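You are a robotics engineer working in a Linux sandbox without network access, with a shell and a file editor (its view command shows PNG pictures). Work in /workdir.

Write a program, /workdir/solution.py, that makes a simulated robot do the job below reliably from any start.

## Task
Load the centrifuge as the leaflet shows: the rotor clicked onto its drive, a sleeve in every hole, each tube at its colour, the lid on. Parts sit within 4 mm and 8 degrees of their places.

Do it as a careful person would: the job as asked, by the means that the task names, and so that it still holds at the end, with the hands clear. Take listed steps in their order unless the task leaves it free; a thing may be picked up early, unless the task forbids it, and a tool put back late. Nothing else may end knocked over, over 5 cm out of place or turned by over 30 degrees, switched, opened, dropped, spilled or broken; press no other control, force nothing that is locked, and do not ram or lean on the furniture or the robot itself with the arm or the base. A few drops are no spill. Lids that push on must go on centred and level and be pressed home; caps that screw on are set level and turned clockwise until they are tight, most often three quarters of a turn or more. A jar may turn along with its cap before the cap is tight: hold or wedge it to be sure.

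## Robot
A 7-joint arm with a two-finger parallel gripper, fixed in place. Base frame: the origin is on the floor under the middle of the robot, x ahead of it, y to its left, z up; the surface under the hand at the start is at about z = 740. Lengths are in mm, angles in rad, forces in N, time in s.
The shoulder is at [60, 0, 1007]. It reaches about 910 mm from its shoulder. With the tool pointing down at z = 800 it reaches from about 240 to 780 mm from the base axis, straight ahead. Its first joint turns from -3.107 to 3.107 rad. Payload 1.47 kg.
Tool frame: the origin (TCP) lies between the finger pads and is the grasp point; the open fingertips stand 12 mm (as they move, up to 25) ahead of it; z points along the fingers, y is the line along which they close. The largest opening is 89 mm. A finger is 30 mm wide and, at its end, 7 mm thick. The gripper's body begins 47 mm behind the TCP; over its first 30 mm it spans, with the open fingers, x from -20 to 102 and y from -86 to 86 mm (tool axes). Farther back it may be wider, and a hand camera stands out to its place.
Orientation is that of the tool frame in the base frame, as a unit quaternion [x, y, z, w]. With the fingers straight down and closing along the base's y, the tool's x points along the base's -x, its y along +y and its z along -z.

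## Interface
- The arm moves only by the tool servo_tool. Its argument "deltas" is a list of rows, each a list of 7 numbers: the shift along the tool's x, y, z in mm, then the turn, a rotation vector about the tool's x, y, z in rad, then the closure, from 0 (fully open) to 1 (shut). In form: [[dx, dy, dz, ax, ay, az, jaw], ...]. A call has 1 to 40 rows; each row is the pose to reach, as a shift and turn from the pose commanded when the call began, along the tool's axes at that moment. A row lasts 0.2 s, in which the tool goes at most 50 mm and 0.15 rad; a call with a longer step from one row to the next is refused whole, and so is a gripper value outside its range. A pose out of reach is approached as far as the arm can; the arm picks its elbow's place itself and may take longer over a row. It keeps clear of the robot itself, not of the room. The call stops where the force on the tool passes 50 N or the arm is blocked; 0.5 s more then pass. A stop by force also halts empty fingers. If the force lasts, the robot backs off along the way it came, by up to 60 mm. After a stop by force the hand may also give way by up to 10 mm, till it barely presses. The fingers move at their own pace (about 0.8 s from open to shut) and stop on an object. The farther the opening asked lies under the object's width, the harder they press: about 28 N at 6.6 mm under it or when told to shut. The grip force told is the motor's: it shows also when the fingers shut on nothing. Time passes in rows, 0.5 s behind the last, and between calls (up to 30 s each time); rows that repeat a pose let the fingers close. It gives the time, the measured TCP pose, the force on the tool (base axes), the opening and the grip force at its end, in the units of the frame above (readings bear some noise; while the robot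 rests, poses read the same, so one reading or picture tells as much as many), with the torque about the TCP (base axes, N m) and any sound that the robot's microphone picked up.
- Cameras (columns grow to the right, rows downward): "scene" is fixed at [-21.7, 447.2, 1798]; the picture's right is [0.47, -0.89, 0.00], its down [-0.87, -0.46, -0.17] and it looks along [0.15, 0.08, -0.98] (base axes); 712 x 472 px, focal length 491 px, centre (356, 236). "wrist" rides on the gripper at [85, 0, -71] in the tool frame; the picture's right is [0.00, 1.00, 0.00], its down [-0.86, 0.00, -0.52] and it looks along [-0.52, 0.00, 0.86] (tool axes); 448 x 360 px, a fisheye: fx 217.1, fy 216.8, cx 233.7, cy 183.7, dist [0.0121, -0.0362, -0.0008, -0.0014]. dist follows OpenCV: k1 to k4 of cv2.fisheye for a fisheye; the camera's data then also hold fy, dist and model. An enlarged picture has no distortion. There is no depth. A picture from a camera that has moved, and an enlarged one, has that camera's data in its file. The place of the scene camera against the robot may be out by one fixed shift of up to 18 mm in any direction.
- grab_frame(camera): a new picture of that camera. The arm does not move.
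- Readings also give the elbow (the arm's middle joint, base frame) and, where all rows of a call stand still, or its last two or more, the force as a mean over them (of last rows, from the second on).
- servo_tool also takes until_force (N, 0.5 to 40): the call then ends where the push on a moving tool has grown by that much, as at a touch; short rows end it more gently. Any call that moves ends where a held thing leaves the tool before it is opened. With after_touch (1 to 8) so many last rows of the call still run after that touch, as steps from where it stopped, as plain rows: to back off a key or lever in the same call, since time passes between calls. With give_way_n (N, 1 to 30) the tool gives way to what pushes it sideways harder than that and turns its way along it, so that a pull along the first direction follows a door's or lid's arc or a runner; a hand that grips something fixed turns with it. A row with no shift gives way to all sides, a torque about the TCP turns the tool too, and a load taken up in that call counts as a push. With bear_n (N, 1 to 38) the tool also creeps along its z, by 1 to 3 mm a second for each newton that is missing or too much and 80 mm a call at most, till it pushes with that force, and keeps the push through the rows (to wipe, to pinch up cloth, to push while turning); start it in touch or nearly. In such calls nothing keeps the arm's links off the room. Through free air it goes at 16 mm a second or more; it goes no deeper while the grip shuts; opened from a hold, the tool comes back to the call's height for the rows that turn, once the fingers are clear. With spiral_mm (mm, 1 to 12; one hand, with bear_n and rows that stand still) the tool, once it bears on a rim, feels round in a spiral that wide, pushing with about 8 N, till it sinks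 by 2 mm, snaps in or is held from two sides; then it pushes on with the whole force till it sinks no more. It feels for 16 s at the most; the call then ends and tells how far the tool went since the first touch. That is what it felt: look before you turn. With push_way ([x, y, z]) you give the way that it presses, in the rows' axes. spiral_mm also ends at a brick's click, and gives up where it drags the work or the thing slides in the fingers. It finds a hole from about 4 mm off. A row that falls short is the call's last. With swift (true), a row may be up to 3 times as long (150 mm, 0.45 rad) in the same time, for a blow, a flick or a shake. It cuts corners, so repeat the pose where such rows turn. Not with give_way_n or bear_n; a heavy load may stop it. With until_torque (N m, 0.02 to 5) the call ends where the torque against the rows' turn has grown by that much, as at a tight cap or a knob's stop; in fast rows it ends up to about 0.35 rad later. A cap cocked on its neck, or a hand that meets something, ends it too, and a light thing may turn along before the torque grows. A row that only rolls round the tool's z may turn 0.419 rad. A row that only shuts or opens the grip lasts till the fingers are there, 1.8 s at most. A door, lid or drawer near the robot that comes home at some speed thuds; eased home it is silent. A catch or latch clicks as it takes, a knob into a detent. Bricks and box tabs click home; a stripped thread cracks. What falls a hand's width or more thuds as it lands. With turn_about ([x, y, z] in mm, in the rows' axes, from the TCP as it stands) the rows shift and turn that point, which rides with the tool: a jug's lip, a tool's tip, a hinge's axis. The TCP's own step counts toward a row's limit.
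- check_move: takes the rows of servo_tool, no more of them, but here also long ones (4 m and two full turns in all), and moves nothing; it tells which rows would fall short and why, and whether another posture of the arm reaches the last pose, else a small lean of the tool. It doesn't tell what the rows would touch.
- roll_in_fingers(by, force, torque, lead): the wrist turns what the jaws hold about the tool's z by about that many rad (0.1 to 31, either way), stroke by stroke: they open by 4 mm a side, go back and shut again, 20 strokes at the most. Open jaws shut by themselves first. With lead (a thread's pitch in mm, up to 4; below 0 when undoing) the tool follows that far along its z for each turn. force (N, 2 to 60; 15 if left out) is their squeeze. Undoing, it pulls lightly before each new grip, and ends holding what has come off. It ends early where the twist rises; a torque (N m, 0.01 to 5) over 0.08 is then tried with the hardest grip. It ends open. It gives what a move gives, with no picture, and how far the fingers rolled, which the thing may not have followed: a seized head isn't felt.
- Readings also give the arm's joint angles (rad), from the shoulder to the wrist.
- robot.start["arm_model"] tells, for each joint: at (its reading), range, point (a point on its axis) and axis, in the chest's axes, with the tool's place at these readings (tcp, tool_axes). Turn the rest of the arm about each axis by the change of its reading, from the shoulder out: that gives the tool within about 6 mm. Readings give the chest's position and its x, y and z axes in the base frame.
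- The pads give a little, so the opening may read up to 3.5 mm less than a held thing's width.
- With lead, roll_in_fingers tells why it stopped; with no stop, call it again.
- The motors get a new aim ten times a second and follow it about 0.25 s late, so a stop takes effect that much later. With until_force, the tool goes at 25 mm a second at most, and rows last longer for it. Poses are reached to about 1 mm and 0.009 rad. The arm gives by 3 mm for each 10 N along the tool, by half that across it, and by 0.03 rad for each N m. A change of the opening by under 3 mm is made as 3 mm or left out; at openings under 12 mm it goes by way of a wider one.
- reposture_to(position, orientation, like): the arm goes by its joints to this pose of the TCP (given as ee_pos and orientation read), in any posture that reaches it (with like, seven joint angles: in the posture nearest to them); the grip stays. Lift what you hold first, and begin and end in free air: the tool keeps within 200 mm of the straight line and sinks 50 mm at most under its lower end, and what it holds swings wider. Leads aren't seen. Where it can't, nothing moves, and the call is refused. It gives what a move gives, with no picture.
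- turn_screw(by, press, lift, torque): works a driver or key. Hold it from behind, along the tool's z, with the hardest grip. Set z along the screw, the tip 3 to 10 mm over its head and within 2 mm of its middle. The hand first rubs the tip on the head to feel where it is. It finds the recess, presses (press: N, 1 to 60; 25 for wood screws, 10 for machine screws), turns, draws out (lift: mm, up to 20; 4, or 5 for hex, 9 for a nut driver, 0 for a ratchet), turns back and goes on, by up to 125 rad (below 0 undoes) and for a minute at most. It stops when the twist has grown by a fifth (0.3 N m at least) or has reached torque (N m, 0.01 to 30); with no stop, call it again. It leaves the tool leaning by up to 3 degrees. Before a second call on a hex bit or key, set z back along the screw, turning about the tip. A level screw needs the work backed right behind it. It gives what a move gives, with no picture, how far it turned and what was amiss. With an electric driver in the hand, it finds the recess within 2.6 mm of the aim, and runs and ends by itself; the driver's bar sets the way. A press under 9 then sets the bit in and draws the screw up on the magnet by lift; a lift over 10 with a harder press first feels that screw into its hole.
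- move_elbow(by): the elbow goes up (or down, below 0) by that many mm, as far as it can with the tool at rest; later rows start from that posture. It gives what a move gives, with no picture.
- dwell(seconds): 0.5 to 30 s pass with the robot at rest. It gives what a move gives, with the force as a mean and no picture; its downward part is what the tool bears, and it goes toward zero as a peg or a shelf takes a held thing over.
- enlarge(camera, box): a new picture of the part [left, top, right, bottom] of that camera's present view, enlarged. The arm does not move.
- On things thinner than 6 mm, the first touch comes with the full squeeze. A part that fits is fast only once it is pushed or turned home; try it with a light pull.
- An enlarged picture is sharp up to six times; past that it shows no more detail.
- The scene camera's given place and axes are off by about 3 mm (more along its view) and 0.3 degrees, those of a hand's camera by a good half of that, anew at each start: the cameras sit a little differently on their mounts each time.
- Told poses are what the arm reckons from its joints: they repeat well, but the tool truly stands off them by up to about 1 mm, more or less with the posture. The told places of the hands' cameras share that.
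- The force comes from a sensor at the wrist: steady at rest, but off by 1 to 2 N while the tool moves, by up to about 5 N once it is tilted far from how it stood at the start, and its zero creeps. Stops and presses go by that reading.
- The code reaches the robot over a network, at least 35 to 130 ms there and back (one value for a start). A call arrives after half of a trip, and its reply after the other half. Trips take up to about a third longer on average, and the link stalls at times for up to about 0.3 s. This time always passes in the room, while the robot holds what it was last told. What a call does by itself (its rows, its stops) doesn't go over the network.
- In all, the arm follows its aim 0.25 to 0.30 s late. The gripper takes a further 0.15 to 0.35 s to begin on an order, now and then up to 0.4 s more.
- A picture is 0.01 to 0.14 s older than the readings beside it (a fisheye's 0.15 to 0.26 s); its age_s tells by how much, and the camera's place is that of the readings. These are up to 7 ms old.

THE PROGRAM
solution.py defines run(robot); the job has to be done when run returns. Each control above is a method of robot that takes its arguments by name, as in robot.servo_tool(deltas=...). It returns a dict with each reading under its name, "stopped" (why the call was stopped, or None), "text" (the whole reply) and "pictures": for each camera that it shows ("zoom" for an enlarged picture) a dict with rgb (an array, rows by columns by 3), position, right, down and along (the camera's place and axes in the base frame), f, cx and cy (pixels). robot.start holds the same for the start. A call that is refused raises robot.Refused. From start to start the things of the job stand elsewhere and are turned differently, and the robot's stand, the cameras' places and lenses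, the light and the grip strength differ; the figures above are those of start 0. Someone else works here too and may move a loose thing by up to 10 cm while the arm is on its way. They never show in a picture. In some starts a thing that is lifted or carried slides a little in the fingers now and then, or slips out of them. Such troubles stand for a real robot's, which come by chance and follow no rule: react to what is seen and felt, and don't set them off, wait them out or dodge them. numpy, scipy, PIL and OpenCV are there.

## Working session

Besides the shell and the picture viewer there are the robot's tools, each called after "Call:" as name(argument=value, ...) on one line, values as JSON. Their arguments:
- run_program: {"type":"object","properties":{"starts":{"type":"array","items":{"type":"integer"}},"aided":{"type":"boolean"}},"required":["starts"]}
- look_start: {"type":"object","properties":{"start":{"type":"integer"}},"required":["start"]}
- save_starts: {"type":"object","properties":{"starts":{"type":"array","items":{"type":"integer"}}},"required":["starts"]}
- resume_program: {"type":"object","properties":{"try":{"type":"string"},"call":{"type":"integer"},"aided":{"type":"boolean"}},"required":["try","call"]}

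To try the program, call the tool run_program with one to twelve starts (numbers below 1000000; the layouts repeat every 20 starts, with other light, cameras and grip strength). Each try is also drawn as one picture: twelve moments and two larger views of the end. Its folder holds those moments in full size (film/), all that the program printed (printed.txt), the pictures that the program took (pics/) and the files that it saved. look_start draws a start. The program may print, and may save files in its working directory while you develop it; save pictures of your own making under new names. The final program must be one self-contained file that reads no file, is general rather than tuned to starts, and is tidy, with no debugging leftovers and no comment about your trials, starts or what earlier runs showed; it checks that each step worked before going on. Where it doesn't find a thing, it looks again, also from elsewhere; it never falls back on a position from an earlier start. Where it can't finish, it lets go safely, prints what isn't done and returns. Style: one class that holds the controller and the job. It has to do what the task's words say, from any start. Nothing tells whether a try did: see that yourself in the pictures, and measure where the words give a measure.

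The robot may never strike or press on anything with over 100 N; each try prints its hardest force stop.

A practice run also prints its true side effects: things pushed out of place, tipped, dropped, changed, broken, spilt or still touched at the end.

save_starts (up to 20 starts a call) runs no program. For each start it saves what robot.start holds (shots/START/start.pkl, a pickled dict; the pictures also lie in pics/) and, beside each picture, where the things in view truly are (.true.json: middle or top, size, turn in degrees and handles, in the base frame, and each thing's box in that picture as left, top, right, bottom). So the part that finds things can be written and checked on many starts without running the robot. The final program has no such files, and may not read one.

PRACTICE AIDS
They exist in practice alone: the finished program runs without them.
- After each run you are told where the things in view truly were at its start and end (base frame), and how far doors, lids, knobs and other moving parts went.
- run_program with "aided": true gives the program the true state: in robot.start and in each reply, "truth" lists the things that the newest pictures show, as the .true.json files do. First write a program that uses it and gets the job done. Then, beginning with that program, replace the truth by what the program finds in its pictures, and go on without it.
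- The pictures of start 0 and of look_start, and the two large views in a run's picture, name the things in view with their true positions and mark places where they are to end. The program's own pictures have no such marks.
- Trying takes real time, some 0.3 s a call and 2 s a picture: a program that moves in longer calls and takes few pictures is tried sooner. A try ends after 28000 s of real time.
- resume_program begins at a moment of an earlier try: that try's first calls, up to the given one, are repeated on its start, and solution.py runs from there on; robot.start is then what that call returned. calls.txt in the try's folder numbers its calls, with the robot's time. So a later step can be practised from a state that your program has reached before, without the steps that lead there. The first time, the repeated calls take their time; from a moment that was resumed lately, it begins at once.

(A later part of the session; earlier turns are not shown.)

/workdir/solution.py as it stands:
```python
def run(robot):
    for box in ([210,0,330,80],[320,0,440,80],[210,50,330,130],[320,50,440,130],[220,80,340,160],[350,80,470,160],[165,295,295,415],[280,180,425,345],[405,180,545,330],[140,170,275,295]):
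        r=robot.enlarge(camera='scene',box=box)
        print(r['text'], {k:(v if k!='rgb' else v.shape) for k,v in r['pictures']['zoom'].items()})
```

Call:
run_program(starts=[17])

```text
start 17: the program ran to its end; ended at 1 s after 10 calls; force stops 0; side effects: none; picture: runs/002_start17/film.png
truly, at the start (base frame, mm): tube sleeve middle [246.0, -209.0, 771.0], turned 174.0 degrees; red sample tube middle [351.0, -436.0, 785.0], turned -134.0 degrees; tube sleeve middle [190.0, -289.0, 771.0], turned 54.0 degrees; yellow sample tube middle [349.0, -370.0, 785.0], turned -134.0 degrees; tube sleeve middle [138.0, -363.0, 771.0], turned 81.0 degrees; blue sample tube middle [284.0, -436.0, 785.0], turned -134.0 degrees; tube sleeve middle [314.0, -336.0, 775.0], turned -134.0 degrees; red sample tube middle [317.0, -403.0, 785.0], turned -134.0 degrees; tube sleeve middle [282.0, -369.0, 775.0], turned -134.0 degrees; yellow sample tube middle [319.0, -469.0, 785.0], turned -134.0 degrees; tube sleeve middle [218.0, -450.0, 771.0], turned -65.0 degrees; blue sample tube middle [383.0, -403.0, 785.0], turned -134.0 degrees; centrifuge lid middle [674.0, -180.0, 777.0], turned -135.0 degrees; centrifuge rotor middle [512.0, -46.0, 761.0], turned 43.0 degrees; tin lid middle [85.0, -566.0, 757.0], turned -135.0 degrees; centrifuge tube rack middle [299.0, -386.0, 755.0], turned -134.0 degrees
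truly, at the end (base frame, mm): tube sleeve middle [246.0, -209.0, 771.0], turned 174.0 degrees; red sample tube middle [351.0, -436.0, 785.0], turned -134.0 degrees; tube sleeve middle [190.0, -289.0, 771.0], turned 54.0 degrees; yellow sample tube middle [349.0, -370.0, 785.0], turned -134.0 degrees; tube sleeve middle [138.0, -363.0, 771.0], turned 81.0 degrees; blue sample tube middle [284.0, -436.0, 785.0], turned -134.0 degrees; tube sleeve middle [314.0, -336.0, 775.0], turned -134.0 degrees; red sample tube middle [317.0, -403.0, 785.0], turned -134.0 degrees; tube sleeve middle [282.0, -369.0, 775.0], turned -134.0 degrees; yellow sample tube middle [319.0, -469.0, 785.0], turned -134.0 degrees; tube sleeve middle [218.0, -450.0, 771.0], turned -65.0 degrees; blue sample tube middle [383.0, -403.0, 785.0], turned -134.0 degrees; centrifuge lid middle [674.0, -180.0, 777.0], turned -135.0 degrees; centrifuge rotor middle [512.0, -46.0, 761.0], turned 43.0 degrees; tin lid middle [85.0, -566.0, 757.0], turned -135.0 degrees; centrifuge tube rack middle [299.0, -386.0, 755.0], turned -134.0 degrees
 3825.6, 'cx': 214.4, 'cy': 1392.4, 'age_s': 0.069, 'rgb': (472, 712, 3)}
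5.90 times; it has an f, cx and cy of its own {'position': array([ 221.7,   41.9, 1721.9]), 'right': array([-0.8158, -0.5784,  0.    ]), 'down': array([-0.5284,  0.7453, -0.4066]), 'along': array([ 0.2351, -0.3317, -0.9136]), 'f': 3825.6, 'cx': 863.4, 'cy': 1097.4, 'age_s': 0.112, 'rgb': (472, 712, 3)}
5.90 times; it has an f, cx and cy of its own {'position': array([ 221.7,   41.9, 1721.9]), 'right': array([-0.8158, -0.5784,  0.    ]), 'down': array([-0.5284,  0.7453, -0.4066]), 'along': array([ 0.2351, -0.3317, -0.9136]), 'f': 3825.6, 'cx': 214.4, 'cy': 1097.4, 'age_s': 0.099, 'rgb': (472, 712, 3)}
5.90 times; it has an f, cx and cy of its own {'position': array([ 221.7,   41.9, 1721.9]), 'right': array([-0.8158, -0.5784,  0.    ]), 'down': array([-0.5284,  0.7453, -0.4066]), 'along': array([ 0.2351, -0.3317, -0.9136]), 'f': 3825.6, 'cx': 804.4, 'cy': 920.4, 'age_s': 0.066, 'rgb': (472, 712, 3)}
5.90 times; it has an f, cx and cy of its own {'position': array([ 221.7,   41.9, 1721.9]), 'right': array([-0.8158, -0.5784,  0.    ]), 'down': array([-0.5284,  0.7453, -0.4066]), 'along': array([ 0.2351, -0.3317, -0.9136]), 'f': 3825.6, 'cx': 37.4, 'cy': 920.4, 'age_s': 0.099, 'rgb': (472, 712, 3)}
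3.93 times; it has an f, cx and cy of its own {'position': array([ 221.7,   41.9, 1721.9]), 'right': array([-0.8158, -0.5784,  0.    ]), 'down': array([-0.5284,  0.7453, -0.4066]), 'along': array([ 0.2351, -0.3317, -0.9136]), 'f': 2550.4, 'cx': 851.6, 'cy': -232.1, 'age_s': 0.066, 'rgb': (472, 712, 3)}
2.86 times; it has an f, cx and cy of its own {'position': array([ 221.7,   41.9, 1721.9]), 'right': array([-0.8158, -0.5784,  0.    ]), 'down': array([-0.5284,  0.7453, -0.4066]), 'along': array([ 0.2351, -0.3317, -0.9136]), 'f': 1854.8, 'cx': 366.0, 'cy': 160.2, 'age_s': 0.109, 'rgb': (472, 712, 3)}
3.15 times; it has an f, cx and cy of its own {'position': array([ 221.7,   41.9, 1721.9]), 'right': array([-0.8158, -0.5784,  0.    ]), 'down': array([-0.5284,  0.7453, -0.4066]), 'along': array([ 0.2351, -0.3317, -0.9136]), 'f': 2040.3, 'cx': -18.5, 'cy': 176.2, 'age_s': 0.066, 'rgb': (472, 712, 3)}
3.78 times; it has an f, cx and cy of its own {'position': array([ 221.7,   41.9, 1721.9]), 'right': array([-0.8158, -0.5784,  0.    ]), 'down': array([-0.5284,  0.7453, -0.4066]), 'along': array([ 0.2351, -0.3317, -0.9136]), 'f': 2448.4, 'cx': 916.7, 'cy': 249.2, 'age_s': 0.099, 'rgb': (472, 712, 3)}
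```

```bash
cd /workdir; ls runs/002_start17 runs/002_start17/pics; cat > mont.py <<'E'
import sys
from PIL import Image, ImageDraw
def mont(files,out,cols=2,scale=1.0,labels=None):
    ims=[Image.open(f).convert('RGB') if isinstance(f,str) else Image.fromarray(f) for f in files]
    ims=[im.resize((int(im.width*scale),int(im.height*scale)),Image.LANCZOS) for im in ims]
    W=max(i.width for i in ims);H=max(i.height for i in ims)
    M=Image.new('RGB',(W*cols,H*((len(ims)+cols-1)//cols)))
    for j,im in enumerate(ims):
        lab=labels[j] if labels else (files[j].split('/')[-1] if isinstance(files[j],str) else str(j))
        ImageDraw.Draw(im).text((3,3),lab,fill=(255,0,255))
        M.paste(im,((j%cols)*W,(j//cols)*H))
    M.save(out)
if __name__=='__main__':
    mont(sys.argv[4:],sys.argv[1],int(sys.argv[2]),float(sys.argv[3]))
E
f=(runs/002_start17/pics/*zoom.png); python3 mont.py tmp/a.png 2 1 ${f[@]:0:6};  python3 mont.py tmp/b.png 2 1 ${f[@]:6:4}
```

```text
runs/002_start17:
calls.txt
film
film.png
pics
printed.txt
solution.py

runs/002_start17/pics:
000_scene.json
000_scene.png
000_wrist.json
000_wrist.png
001_zoom.json
001_zoom.png
002_zoom.json
002_zoom.png
003_zoom.json
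003_zoom.png
004_zoom.json
004_zoom.png
005_zoom.json
005_zoom.png
006_zoom.json
006_zoom.png
007_zoom.json
007_zoom.png
008_zoom.json
008_zoom.png
009_zoom.json
009_zoom.png
010_zoom.json
010_zoom.png
```

View /workdir/tmp/a.png

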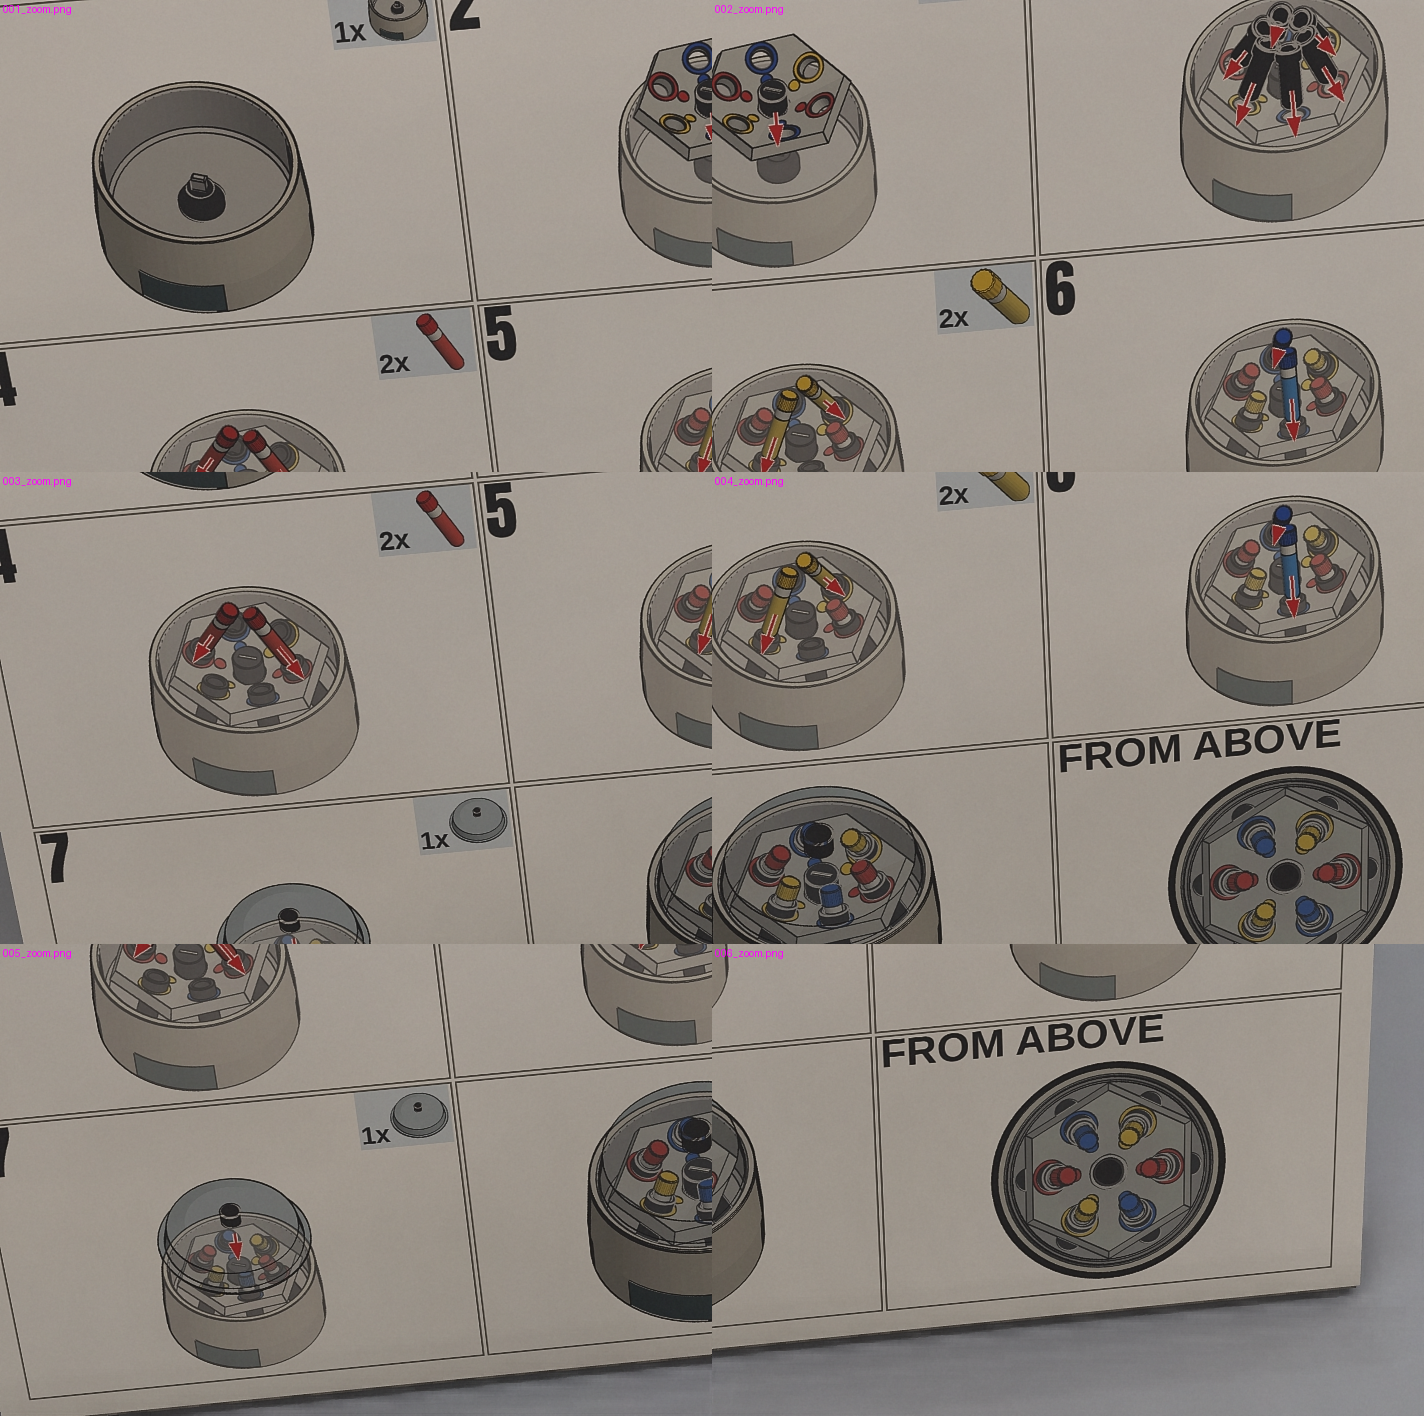

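View /workdir/tmp/b.png

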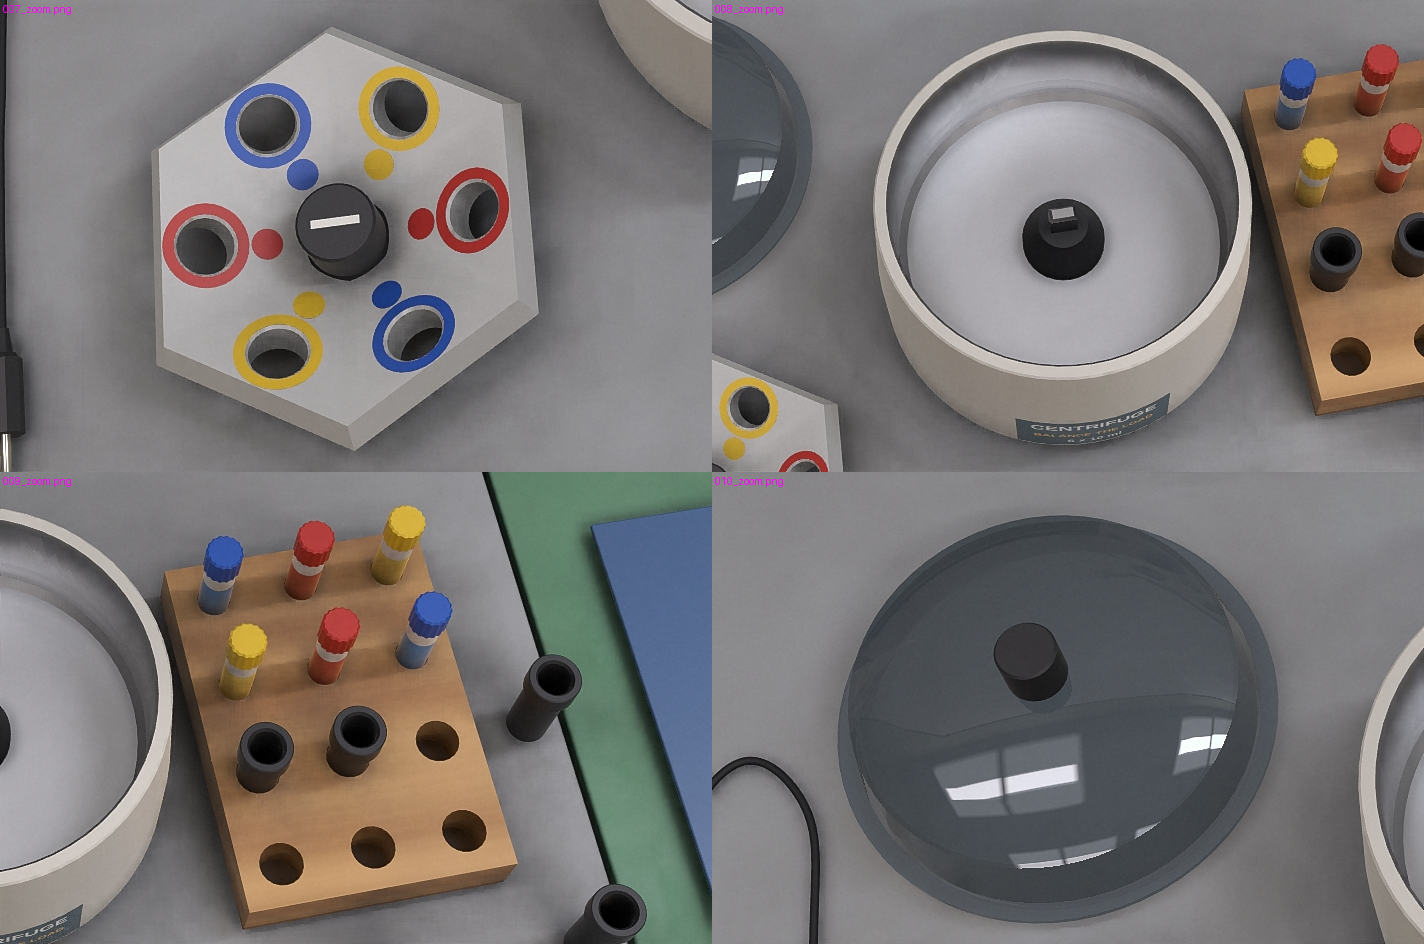

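View /workdir/runs/002_start17/film.png

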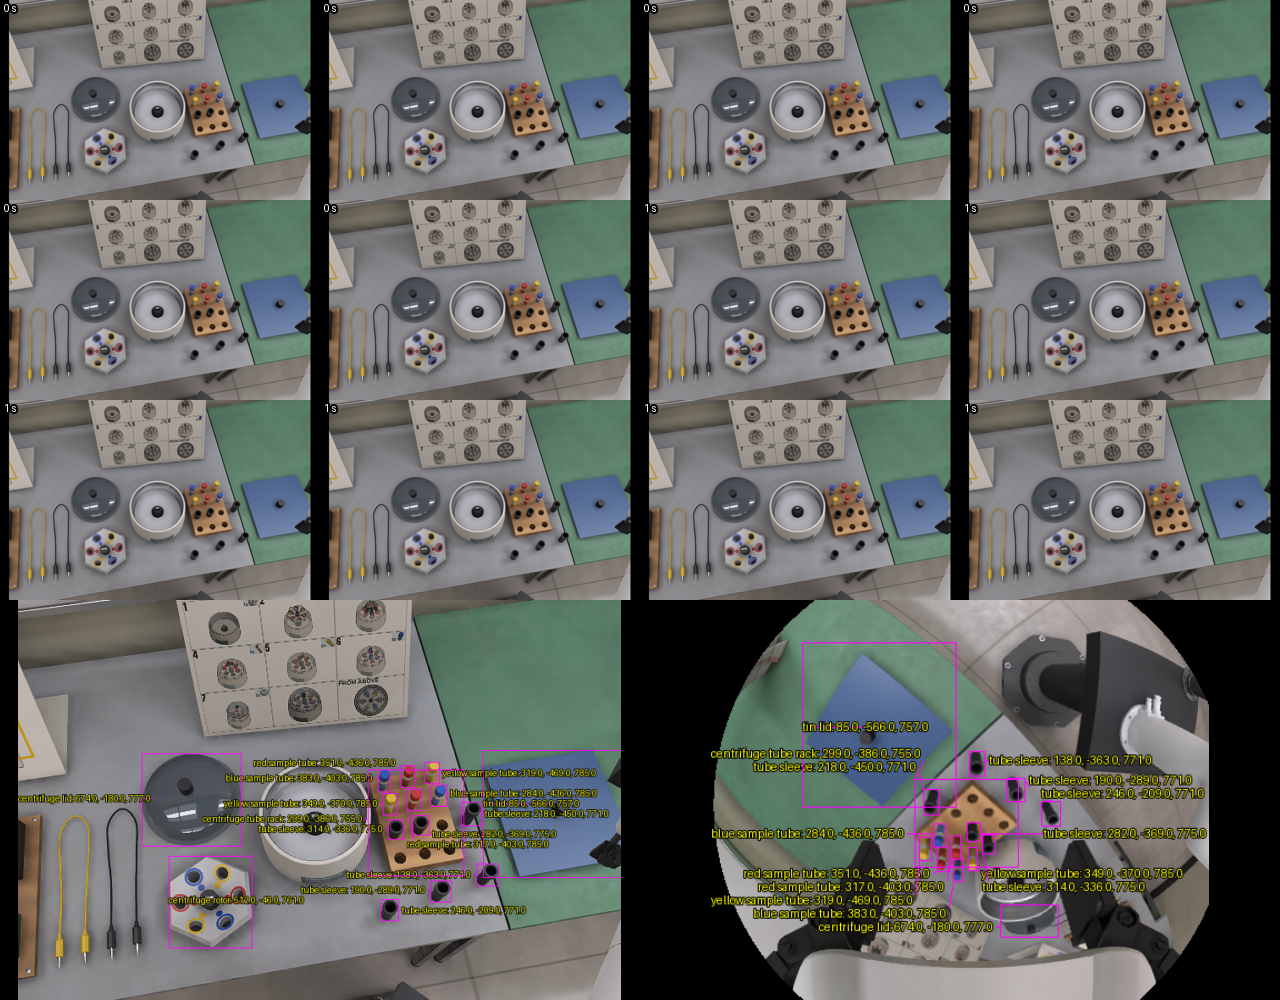

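```bash
cd /workdir; ls runs/002_start17/film; cat runs/002_start17/calls.txt; python3 -c "
import pickle
for i in (1,8,17):
    d=pickle.load(open(f'shots/{i}/start.pkl','rb'))
    print(d['arm_model'], d['joint angles'])
    w=d['pictures']['wrist']; print({k:v for k,v in w.items() if k!='rgb'}, d['ee_pos'])
"
```

```text
00_0s.png
01_0s.png
02_0s.png
03_0s.png
04_0s.png
05_0s.png
06_1s.png
07_1s.png
08_1s.png
09_1s.png
10_1s.png
11_1s.png
1 0.1 s enlarge
2 0.2 s enlarge
3 0.3 s enlarge
4 0.4 s enlarge
5 0.5 s enlarge
6 0.6 s enlarge
7 0.7 s enlarge
8 0.8 s enlarge
9 0.9 s enlarge
10 1.0 s enlarge
{'at': [1.74201, 0.12601, 0.00471, 1.57289, -0.0007, 1.44251, -1.39487], 'range': [[-3.05433, 3.05433], [-2.02458, 2.05949], [-3.05433, 3.05433], [-0.05236, 3.15905], [-3.05433, 3.05433], [-1.65806, 3.10669], [-3.05433, 3.05433]], 'point': [[60.0, 0.0, 0.0], [60.0, 0.0, 0.0], [53.7, 36.3, 290.7], [44.6, 87.5, 284.1], [-16.6, 431.7, 317.2], [-16.6, 431.7, 317.2], [-29.9, 506.6, 220.3]], 'axis': [[0.0, 0.0, 1.0], [-0.9854, -0.1704, 0.0], [-0.0214, 0.1238, 0.9921], [-0.9846, -0.175, 0.0006], [-0.1737, 0.9765, -0.1277], [-0.9845, -0.1751, 0.0], [0.0, 0.0003, -1.0]], 'slides': [False, False, False, False, False, False, False], 'tcp': [-29.9, 506.6, 70.5], 'tool_axes': [[-1.0, -0.0001, 0.0], [-0.0001, 1.0, 0.0003], [0.0, 0.0003, -1.0]]} [1.742, 0.126, 0.005, 1.573, 0.0, 1.442, -1.395]
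{'position': array([-115.1,  507.2, 1148.9]), 'right': array([-9.e-04,  1.e+00,  7.e-04]), 'down': array([8.555e-01, 4.000e-04, 5.178e-01]), 'along': array([ 0.5178,  0.0011, -0.8555]), 'f': 217.1, 'cx': 233.7, 'cy': 183.7, 'fy': 216.8, 'dist': array([ 0.0121, -0.0362, -0.0008, -0.0014]), 'model': 'fisheye', 'age_s': 0.211} [-29.8, 506.7, 1077.4]
{'at': [1.35088, 0.12898, 0.00559, 1.59139, -0.00087, 1.42105, -1.78442], 'range': [[-3.05433, 3.05433], [-2.02458, 2.05949], [-3.05433, 3.05433], [-0.05236, 3.15905], [-3.05433, 3.05433], [-1.65806, 3.10669], [-3.05433, 3.05433]], 'point': [[60.0, 0.0, 0.0], [60.0, 0.0, 0.0], [68.2, 36.8, 290.6], [79.3, 87.7, 283.8], [153.8, 429.9, 309.4], [153.8, 429.9, 309.4], [170.0, 504.1, 212.4]], 'axis': [[0.0, 0.0, 1.0], [-0.9759, 0.2181, 0.0], [0.0281, 0.1256, 0.9917], [-0.9771, 0.2128, 0.0007], [0.2103, 0.9662, -0.1491], [-0.9771, 0.2126, -0.0001], [0.0001, 0.0, -1.0]], 'slides': [False, False, False, False, False, False, False], 'tcp': [170.0, 504.1, 62.6], 'tool_axes': [[-1.0, 0.0007, -0.0001], [0.0007, 1.0, 0.0], [0.0001, 0.0, -1.0]]} [1.351, 0.129, 0.005, 1.592, 0.0, 1.421, -1.784]
{'position': array([  85. ,  505.2, 1141. ]), 'right': array([ 8.0e-04,  1.0e+00, -1.8e-03]), 'down': array([8.556e-01, 3.000e-04, 5.177e-01]), 'along': array([ 0.5177, -0.002 , -0.8556]), 'f': 217.1, 'cx': 233.7, 'cy': 183.7, 'fy': 216.8, 'dist': array([ 0.0121, -0.0362, -0.0008, -0.0014]), 'model': 'fisheye', 'age_s': 0.23} [170.2, 504.0, 1069.6]
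{'at': [-1.55038, -0.35046, -0.00838, 1.98531, -0.00279, 1.50727, 1.58371], 'range': [[-3.05433, 3.05433], [-2.02458, 2.05949], [-3.05433, 3.05433], [-0.05236, 3.15905], [-3.05433, 3.05433], [-1.65806, 3.10669], [-3.05433, 3.05433]], 'point': [[60.0, 0.0, 0.0], [60.0, 0.0, 0.0], [58.0, 100.6, 275.2], [58.5, 51.3, 293.2], [62.7, -295.5, 348.6], [62.7, -295.5, 348.6], [63.7, -371.4, 251.6]], 'axis': [[0.0, 0.0, 1.0], [0.9998, 0.0203, 0.0], [-0.007, 0.3433, 0.9392], [0.9999, 0.0125, 0.0029], [0.0127, -0.9979, -0.0641], [0.9999, 0.0127, 0.0], [0.0, 0.0006, -1.0]], 'slides': [False, False, False, False, False, False, False], 'tcp': [63.7, -371.3, 101.8], 'tool_axes': [[-1.0, 0.0002, 0.0], [0.0003, 1.0, 0.0006], [0.0, 0.0006, -1.0]]} [-1.55, -0.351, -0.009, 1.986, -0.003, 1.508, 1.583]
{'position': array([ -21. , -371.7, 1180. ]), 'right': array([1.0e-04, 1.0e+00, 1.9e-03]), 'down': array([ 0.856 , -0.001 ,  0.5169]), 'along': array([ 0.5169,  0.0016, -0.856 ]), 'f': 217.1, 'cx': 233.7, 'cy': 183.7, 'fy': 216.8, 'dist': array([ 0.0121, -0.0362, -0.0008, -0.0014]), 'model': 'fisheye', 'age_s': 0.223} [63.6, -371.3, 1108.7]
```

```bash
cd /workdir; cat > base.py <<'E'
import numpy as np, cv2, pickle, time
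from scipy.spatial.transform import Rotation as Rot
UP=np.array([0,0,1.])
def unit(v):
    v=np.asarray(v,float); return v/np.linalg.norm(v)
def frame(z,x):
    z=unit(z); x=np.asarray(x,float); x=unit(x-z*(x@z)); return np.column_stack([x,np.cross(z,x),z])
def hdir(a): return np.array([np.cos(a),np.sin(a),0.])
def rotv(v): return Rot.from_rotvec(v).as_matrix()
class Arm:
    def __init__(s,robot):
        s.r=robot; s.jaw=0.; s.take(robot.start); s.log=[]
    def take(s,rep):
        s.rep=rep
        s.p=np.array(rep['ee_pos'],float); s.R=Rot.from_quat(rep['orientation']).as_matrix()
        return rep
    def rows(s,p,R,step=45,turn=0.13,jaw=None,hold=0):
        jaw=s.jaw if jaw is None else jaw
        d=s.R.T@(np.asarray(p)-s.p); a=Rot.from_matrix(s.R.T@R).as_rotvec()
        n=max(1,int(np.ceil(max(np.linalg.norm(d)/step,np.linalg.norm(a)/turn))))
        return [[*(d*k/n),*(a*k/n),jaw] for k in list(range(1,n+1))+[n]*hold]
    def go(s,p,R=None,step=45,turn=0.13,jaw=None,hold=0,**kw):
        R=s.R if R is None else R
        if jaw is not None: s.jaw=jaw
        rows=s.rows(p,R,step,turn,hold=hold)
        rep=s.take(s.r.servo_tool(deltas=[[float(x) for x in r] for r in rows],**kw))
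        e=s.p-p
        print('go',np.round(p,1),'err',np.round(e,1),np.round(Rot.from_matrix(R.T@s.R).as_rotvec(),3),'F',rep['ft_force'],'w',rep['grip_width'],rep['stopped'],'t',rep['t'],rep['joint angles'])
        return rep
    def width(s,w,n=5):
        s.jaw=float(np.clip(1-w/89,0,1))
        rep=s.take(s.r.servo_tool(deltas=[[0,0,0,0,0,0,s.jaw]]*n))
        print('width',w,rep['grip_width'],rep['gripper_force'],rep['ft_force'])
        return rep
    def zoom(s,box,cam='wrist'):
        rep=s.r.enlarge(camera=cam,box=[int(b) for b in box]); return rep['pictures']['zoom']
    def grab(s,cam='wrist'):
        rep=s.r.grab_frame(camera=cam); s.last=rep; return rep['pictures'][cam]
CAM=np.array([85,0,-71.]); ALONG=unit([-0.5175,0,0.8557])
def truth(rep,name):
    return [t for t in rep['truth'] if t['name']==name]
E
cat base.py > solution.py; cat >> solution.py <<'E'
def run(robot):
    a=Arm(robot)
    print(robot.start.keys()); print(robot.start['truth'])
    T=robot.start['truth']
    rotor=np.array([352,294,770.]); bowl=np.array([445,75,820.]); lid=np.array([575,291,790.]); rack=np.array([463,-145,800.]); sl=np.array([304,-34,780.])
    def look(t,az,el,dist,boxes):
        # camera looks at t, from direction az, tilted el from the vertical
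        v=-(hdir(az)*np.sin(el)+UP*np.cos(el))
        off=np.arcsin(0.5175)
        z=-(hdir(az)*np.sin(el-off)+UP*np.cos(el-off))
        R=frame(z,hdir(az))
        p=t-v*dist-R@CAM
        rep=a.go(p,R,hold=2)
        print(rep.keys(), rep['pictures'].keys()); 
        for b in boxes: a.zoom(b)
    c=(234,184)
    def box(h): return [c[0]-h*1.244,c[1]-h,c[0]+h*1.244,c[1]+h]
    look(rotor,np.pi,0.0,230,[box(80)])
    print(a.rep['text'])
    a.grab()
    look(rotor,np.pi,0.54,230,[box(80)])
    look(rotor,np.pi+1.2,0.54,230,[box(80)])
    look(rotor,np.pi+1.2,0.9,280,[box(70)])
    a.go(a.p+UP*80)
    look(lid,np.pi+0.4,0.54,260,[box(90)])
    look(lid,np.pi+0.4,0.9,280,[box(90)])
    a.go(a.p+UP*120)
    look(bowl,np.pi,0.0,260,[box(100),box(32)])
    look(bowl,np.pi,0.54,260,[box(100),box(40)])
    look(bowl,np.pi+1.2,0.54,260,[box(100),box(40)])
    look(rack,np.pi,0.54,260,[box(80)])
    look(sl,np.pi,0.54,220,[box(45)])
    look(sl,np.pi-1.5,0.9,260,[box(40)])
    a.go(a.p+UP*120)
E
```

```text
(no output)
```

Call:
run_program(starts=[13], aided=true)

```text
start 13: the program ran to its end; ended at 35 s after 31 calls; force stops 0; side effects: none; picture: runs/003_start13/film.png
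truly, at the start (base frame, mm): tube sleeve middle [304.0, -34.0, 771.0], turned -177.0 degrees; red sample tube middle [535.0, -146.0, 785.0], turned -91.0 degrees; tube sleeve middle [391.0, -143.0, 775.0], turned -91.0 degrees; yellow sample tube middle [487.0, -99.0, 785.0], turned -91.0 degrees; tube sleeve middle [259.0, -97.0, 771.0], turned 15.0 degrees; blue sample tube middle [486.0, -191.0, 785.0], turned -91.0 degrees; tube sleeve middle [439.0, -98.0, 775.0], turned -91.0 degrees; red sample tube middle [487.0, -145.0, 785.0], turned -91.0 degrees; tube sleeve middle [439.0, -144.0, 775.0], turned -91.0 degrees; yellow sample tube middle [534.0, -192.0, 785.0], turned -91.0 degrees; tube sleeve middle [438.0, -190.0, 775.0], turned -91.0 degrees; blue sample tube middle [535.0, -100.0, 785.0], turned -91.0 degrees; centrifuge lid middle [575.0, 291.0, 777.0], turned -90.0 degrees; centrifuge rotor middle [352.0, 294.0, 761.0], turned -100.0 degrees; bench centrifuge middle [445.0, 75.0, 796.0], turned -90.0 degrees; centrifuge tube rack middle [463.0, -145.0, 755.0], turned -91.0 degrees
truly, at the end (base frame, mm): tube sleeve middle [304.0, -34.0, 771.0], turned -177.0 degrees; red sample tube middle [535.0, -146.0, 785.0], turned -91.0 degrees; tube sleeve middle [391.0, -143.0, 775.0], turned -91.0 degrees; yellow sample tube middle [487.0, -99.0, 785.0], turned -91.0 degrees; tube sleeve middle [259.0, -97.0, 771.0], turned 15.0 degrees; blue sample tube middle [486.0, -191.0, 785.0], turned -91.0 degrees; tube sleeve middle [439.0, -98.0, 775.0], turned -91.0 degrees; red sample tube middle [487.0, -145.0, 785.0], turned -91.0 degrees; tube sleeve middle [439.0, -144.0, 775.0], turned -91.0 degrees; yellow sample tube middle [534.0, -192.0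, 785.0], turned -91.0 degrees; tube sleeve middle [438.0, -190.0, 775.0], turned -91.0 degrees; blue sample tube middle [535.0, -100.0, 785.0], turned -91.0 degrees; centrifuge lid middle [575.0, 291.0, 777.0], turned -90.0 degrees; centrifuge rotor middle [352.0, 294.0, 761.0], turned -100.0 degrees; bench centrifuge middle [445.0, 75.0, 796.0], turned -90.0 degrees; centrifuge tube rack middle [463.0, -145.0, 755.0], turned -91.0 degrees
 'wrist_torque', 'grip_width', 'gripper_force', 'joint angles', 'elbow', "joints allow a turn about the tool's z of", 'chest position', 'chest axes', 'truth', 'pictures']) dict_keys([])
go [396.   75.  971.7] err [0.5 0.6 0. ] [ 0.006 -0.002  0.   ] F [-0.4, 0.1, 0.1] w 88.7 None t 21.4 [1.471, -0.883, -0.97, 2.384, -0.705, 1.414, -2.281]
dict_keys(['stopped', 'text', 't', 'ee_pos', 'orientation', 'ft_force', 'mean force', 'wrist_torque', 'grip_width', 'gripper_force', 'joint angles', 'elbow', "joints allow a turn about the tool's z of", 'chest position', 'chest axes', 'truth', 'pictures']) dict_keys([])
go [427.3  29.4 971.7] err [-1.5  0.9 -0.2] [-0.005 -0.     0.005] F [-0.4, 0.1, -0.1] w 88.7 None t 24.9 [2.365, -2.021, -0.599, 2.192, -1.403, 2.606, -3.063]
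dict_keys(['stopped', 'text', 't', 'ee_pos', 'orientation', 'ft_force', 'mean force', 'wrist_torque', 'grip_width', 'gripper_force', 'joint angles', 'elbow', "joints allow a turn about the tool's z of", 'chest position', 'chest axes', 'truth', 'pictures']) dict_keys([])
go [ 414.  -145.   951.7] err [ 2.3 -1.3 -1.1] [-0.004 -0.006 -0.004] F [-0.6, 0.0, 0.1] w 88.7 None t 28.2 [1.524, -1.723, -0.955, 2.222, -1.297, 2.145, -2.508]
dict_keys(['stopped', 'text', 't', 'ee_pos', 'orientation', 'ft_force', 'mean force', 'wrist_torque', 'grip_width', 'gripper_force', 'joint angles', 'elbow', "joints allow a turn about the tool's z of", 'chest position', 'chest axes', 'truth', 'pictures']) dict_keys([])
go [275.6 -34.  897.4] err [ 0.1  0.1 -0.1] [ 0.002  0.004 -0.004] F [-0.2, -0.1, 0.0] w 88.7 None t 30.4 [1.126, -1.689, -0.944, 2.817, -0.995, 1.881, -2.292]
dict_keys(['stopped', 'text', 't', 'ee_pos', 'orientation', 'ft_force', 'mean force', 'wrist_torque', 'grip_width', 'gripper_force', 'joint angles', 'elbow', "joints allow a turn about the tool's z of", 'chest position', 'chest axes', 'truth', 'pictures']) dict_keys([])
go [297.   65.  904.7] err [1.  0.1 0.8] [-0.    -0.005  0.006] F [-0.3, -0.2, -0.5] w 88.7 None t 34.0 [1.368, -0.813, -0.728, 2.716, -0.752, 1.466, -0.522]
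dict_keys(['stopped', 'text', 't', 'ee_pos', 'orientation', 'ft_force', 'mean force', 'wrist_torque', 'grip_width', 'gripper_force', 'joint angles', 'elbow', "joints allow a turn about the tool's z of", 'chest position', 'chest axes', 'truth', 'pictures']) dict_keys([])
go [ 298.    65.1 1025.5] err [-1.  -0.8 -0.2] [-0.001  0.006 -0.003] F [-0.1, -0.2, -0.6] w 88.7 None t 35.4 [1.384, -0.866, -0.539, 2.436, -0.607, 1.794, -0.609]
```

```bash
cd /workdir; d=runs/003_start13; grep -v dict_keys $d/printed.txt | cut -c1-260 | tail -n +2; ls $d/pics | grep png | tr '\n' ' '; f=($d/pics/*zoom.png); python3 mont.py tmp/a.png 3 1 ${f[@]}; cat $d/pics/001_zoom.json
```

```text
go [388.  294.  895.3] err [ 0.3  0.2 -0.4] [ 0.002 -0.001  0.001] F [-0.1, -1.8, -0.6] w 88.7 None t 2.2 [1.248, 0.456, -0.787, 1.796, 0.532, 1.564, -2.864]
t: 2.2
ee_pos: [388.3, 294.2, 894.9]
orientation: [0.0, 0.963, -0.001, -0.268]
ft_force: [-0.1, -1.8, -0.6]
mean force: [0.28, -0.82, -0.53]
wrist_torque: [0.22, 0.03, -0.14]
grip_width: 88.7
gripper_force: 0.2
joint angles: [1.248, 0.456, -0.787, 1.796, 0.532, 1.564, -2.864]
elbow: [147.0, 142.0, 1254.1]
joints allow a turn about the tool's z of: [6.283, -0.175]
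chest position: [-0.1, -0.0, 1006.9]
chest axes: [[1.0, 0.0, 0.0], [0.0, 1.0, 0.0], [0.0, 0.0, 1.0]]
go [318.5 294.  895.9] err [-0.5  0.   0.7] [-0.     0.002  0.004] F [-0.6, 0.1, 0.2] w 88.7 None t 4.6 [1.628, -0.229, -0.763, 2.431, -0.197, 0.888, -2.133]
go [339.8 262.7 895.9] err [ 0.4  0.1 -0.1] [-0.002 -0.001 -0.001] F [-0.2, 0.3, 0.2] w 88.7 None t 7.7 [2.086, -0.62, -1.239, 2.416, -0.675, 1.07, -3.058]
go [310.4 186.9 907.1] err [-0.3 -0.2 -0.4] [ 0.002 -0.003 -0.002] F [-0.6, 0.5, 0.6] w 88.7 None t 9.5 [1.536, -1.269, -1.052, 2.843, -1.025, 1.066, -3.06]
go [310.1 186.7 986.7] err [ 1.  -0.1  0.9] [-0.    -0.002  0.001] F [-0.4, 0.5, 0.5] w 88.7 None t 10.7 [1.695, -1.393, -0.845, 2.672, -0.892, 1.351, -2.995]
go [529.9 271.9 941.7] err [-0.8  0.2 -1.5] [ 0.006  0.005 -0.005] F [-0.3, 0.1, 0.1] w 88.7 None t 13.1 [2.608, -0.81, -1.703, 1.721, -0.82, 1.381, -2.491]
go [469.2 246.3 927.1] err [ 0.  -0.4  0.2] [-0.002 -0.003  0.004] F [-0.7, 1.4, 0.3] w 88.7 None t 14.9 [2.026, -0.721, -1.342, 2.344, -1.096, 0.897, -2.222]
go [ 469.2  245.9 1047.3] err [0.1 1.  0.2] [-0.002 -0.     0.   ] F [-1.0, 1.2, 0.2] w 88.7 None t 16.4 [1.963, -0.75, -1.07, 2.14, -0.899, 1.187, -2.351]
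go [481.   75.  975.3] err [-0.8 -0.8  0.5] [ 0.     0.001 -0.   ] F [-0.2, -1.3, -0.4] w 88.7 None t 19.1 [2.29, -0.824, -1.709, 1.576, -0.49, 1.904, -2.473]
go [396.   75.  971.7] err [0.5 0.6 0. ] [ 0.006 -0.002  0.   ] F [-0.4, 0.1, 0.1] w 88.7 None t 21.4 [1.471, -0.883, -0.97, 2.384, -0.705, 1.414, -2.281]
go [427.3  29.4 971.7] err [-1.5  0.9 -0.2] [-0.005 -0.     0.005] F [-0.4, 0.1, -0.1] w 88.7 None t 24.9 [2.365, -2.021, -0.599, 2.192, -1.403, 2.606, -3.063]
go [ 414.  -145.   951.7] err [ 2.3 -1.3 -1.1] [-0.004 -0.006 -0.004] F [-0.6, 0.0, 0.1] w 88.7 None t 28.2 [1.524, -1.723, -0.955, 2.222, -1.297, 2.145, -2.508]
go [275.6 -34.  897.4] err [ 0.1  0.1 -0.1] [ 0.002  0.004 -0.004] F [-0.2, -0.1, 0.0] w 88.7 None t 30.4 [1.126, -1.689, -0.944, 2.817, -0.995, 1.881, -2.292]
go [297.   65.  904.7] err [1.  0.1 0.8] [-0.    -0.005  0.006] F [-0.3, -0.2, -0.5] w 88.7 None t 34.0 [1.368, -0.813, -0.728, 2.716, -0.752, 1.466, -0.522]
go [ 298.    65.1 1025.5] err [-1.  -0.8 -0.2] [-0.001  0.006 -0.003] F [-0.1, -0.2, -0.6] w 88.7 None t 35.4 [1.384, -0.866, -0.539, 2.436, -0.607, 1.794, -0.609]
000_scene.png 000_wrist.png 002_zoom.png 003_wrist.png 005_zoom.png 008_zoom.png 010_zoom.png 014_zoom.png 016_zoom.png 020_zoom.png 021_zoom.png 023_zoom.png 024_zoom.png 027_zoom.png 028_zoom.png 030_zoom.png 033_zoom.png 035_zoom.png cat: runs/003_start13/pics/001_zoom.json: No such file or directory
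```

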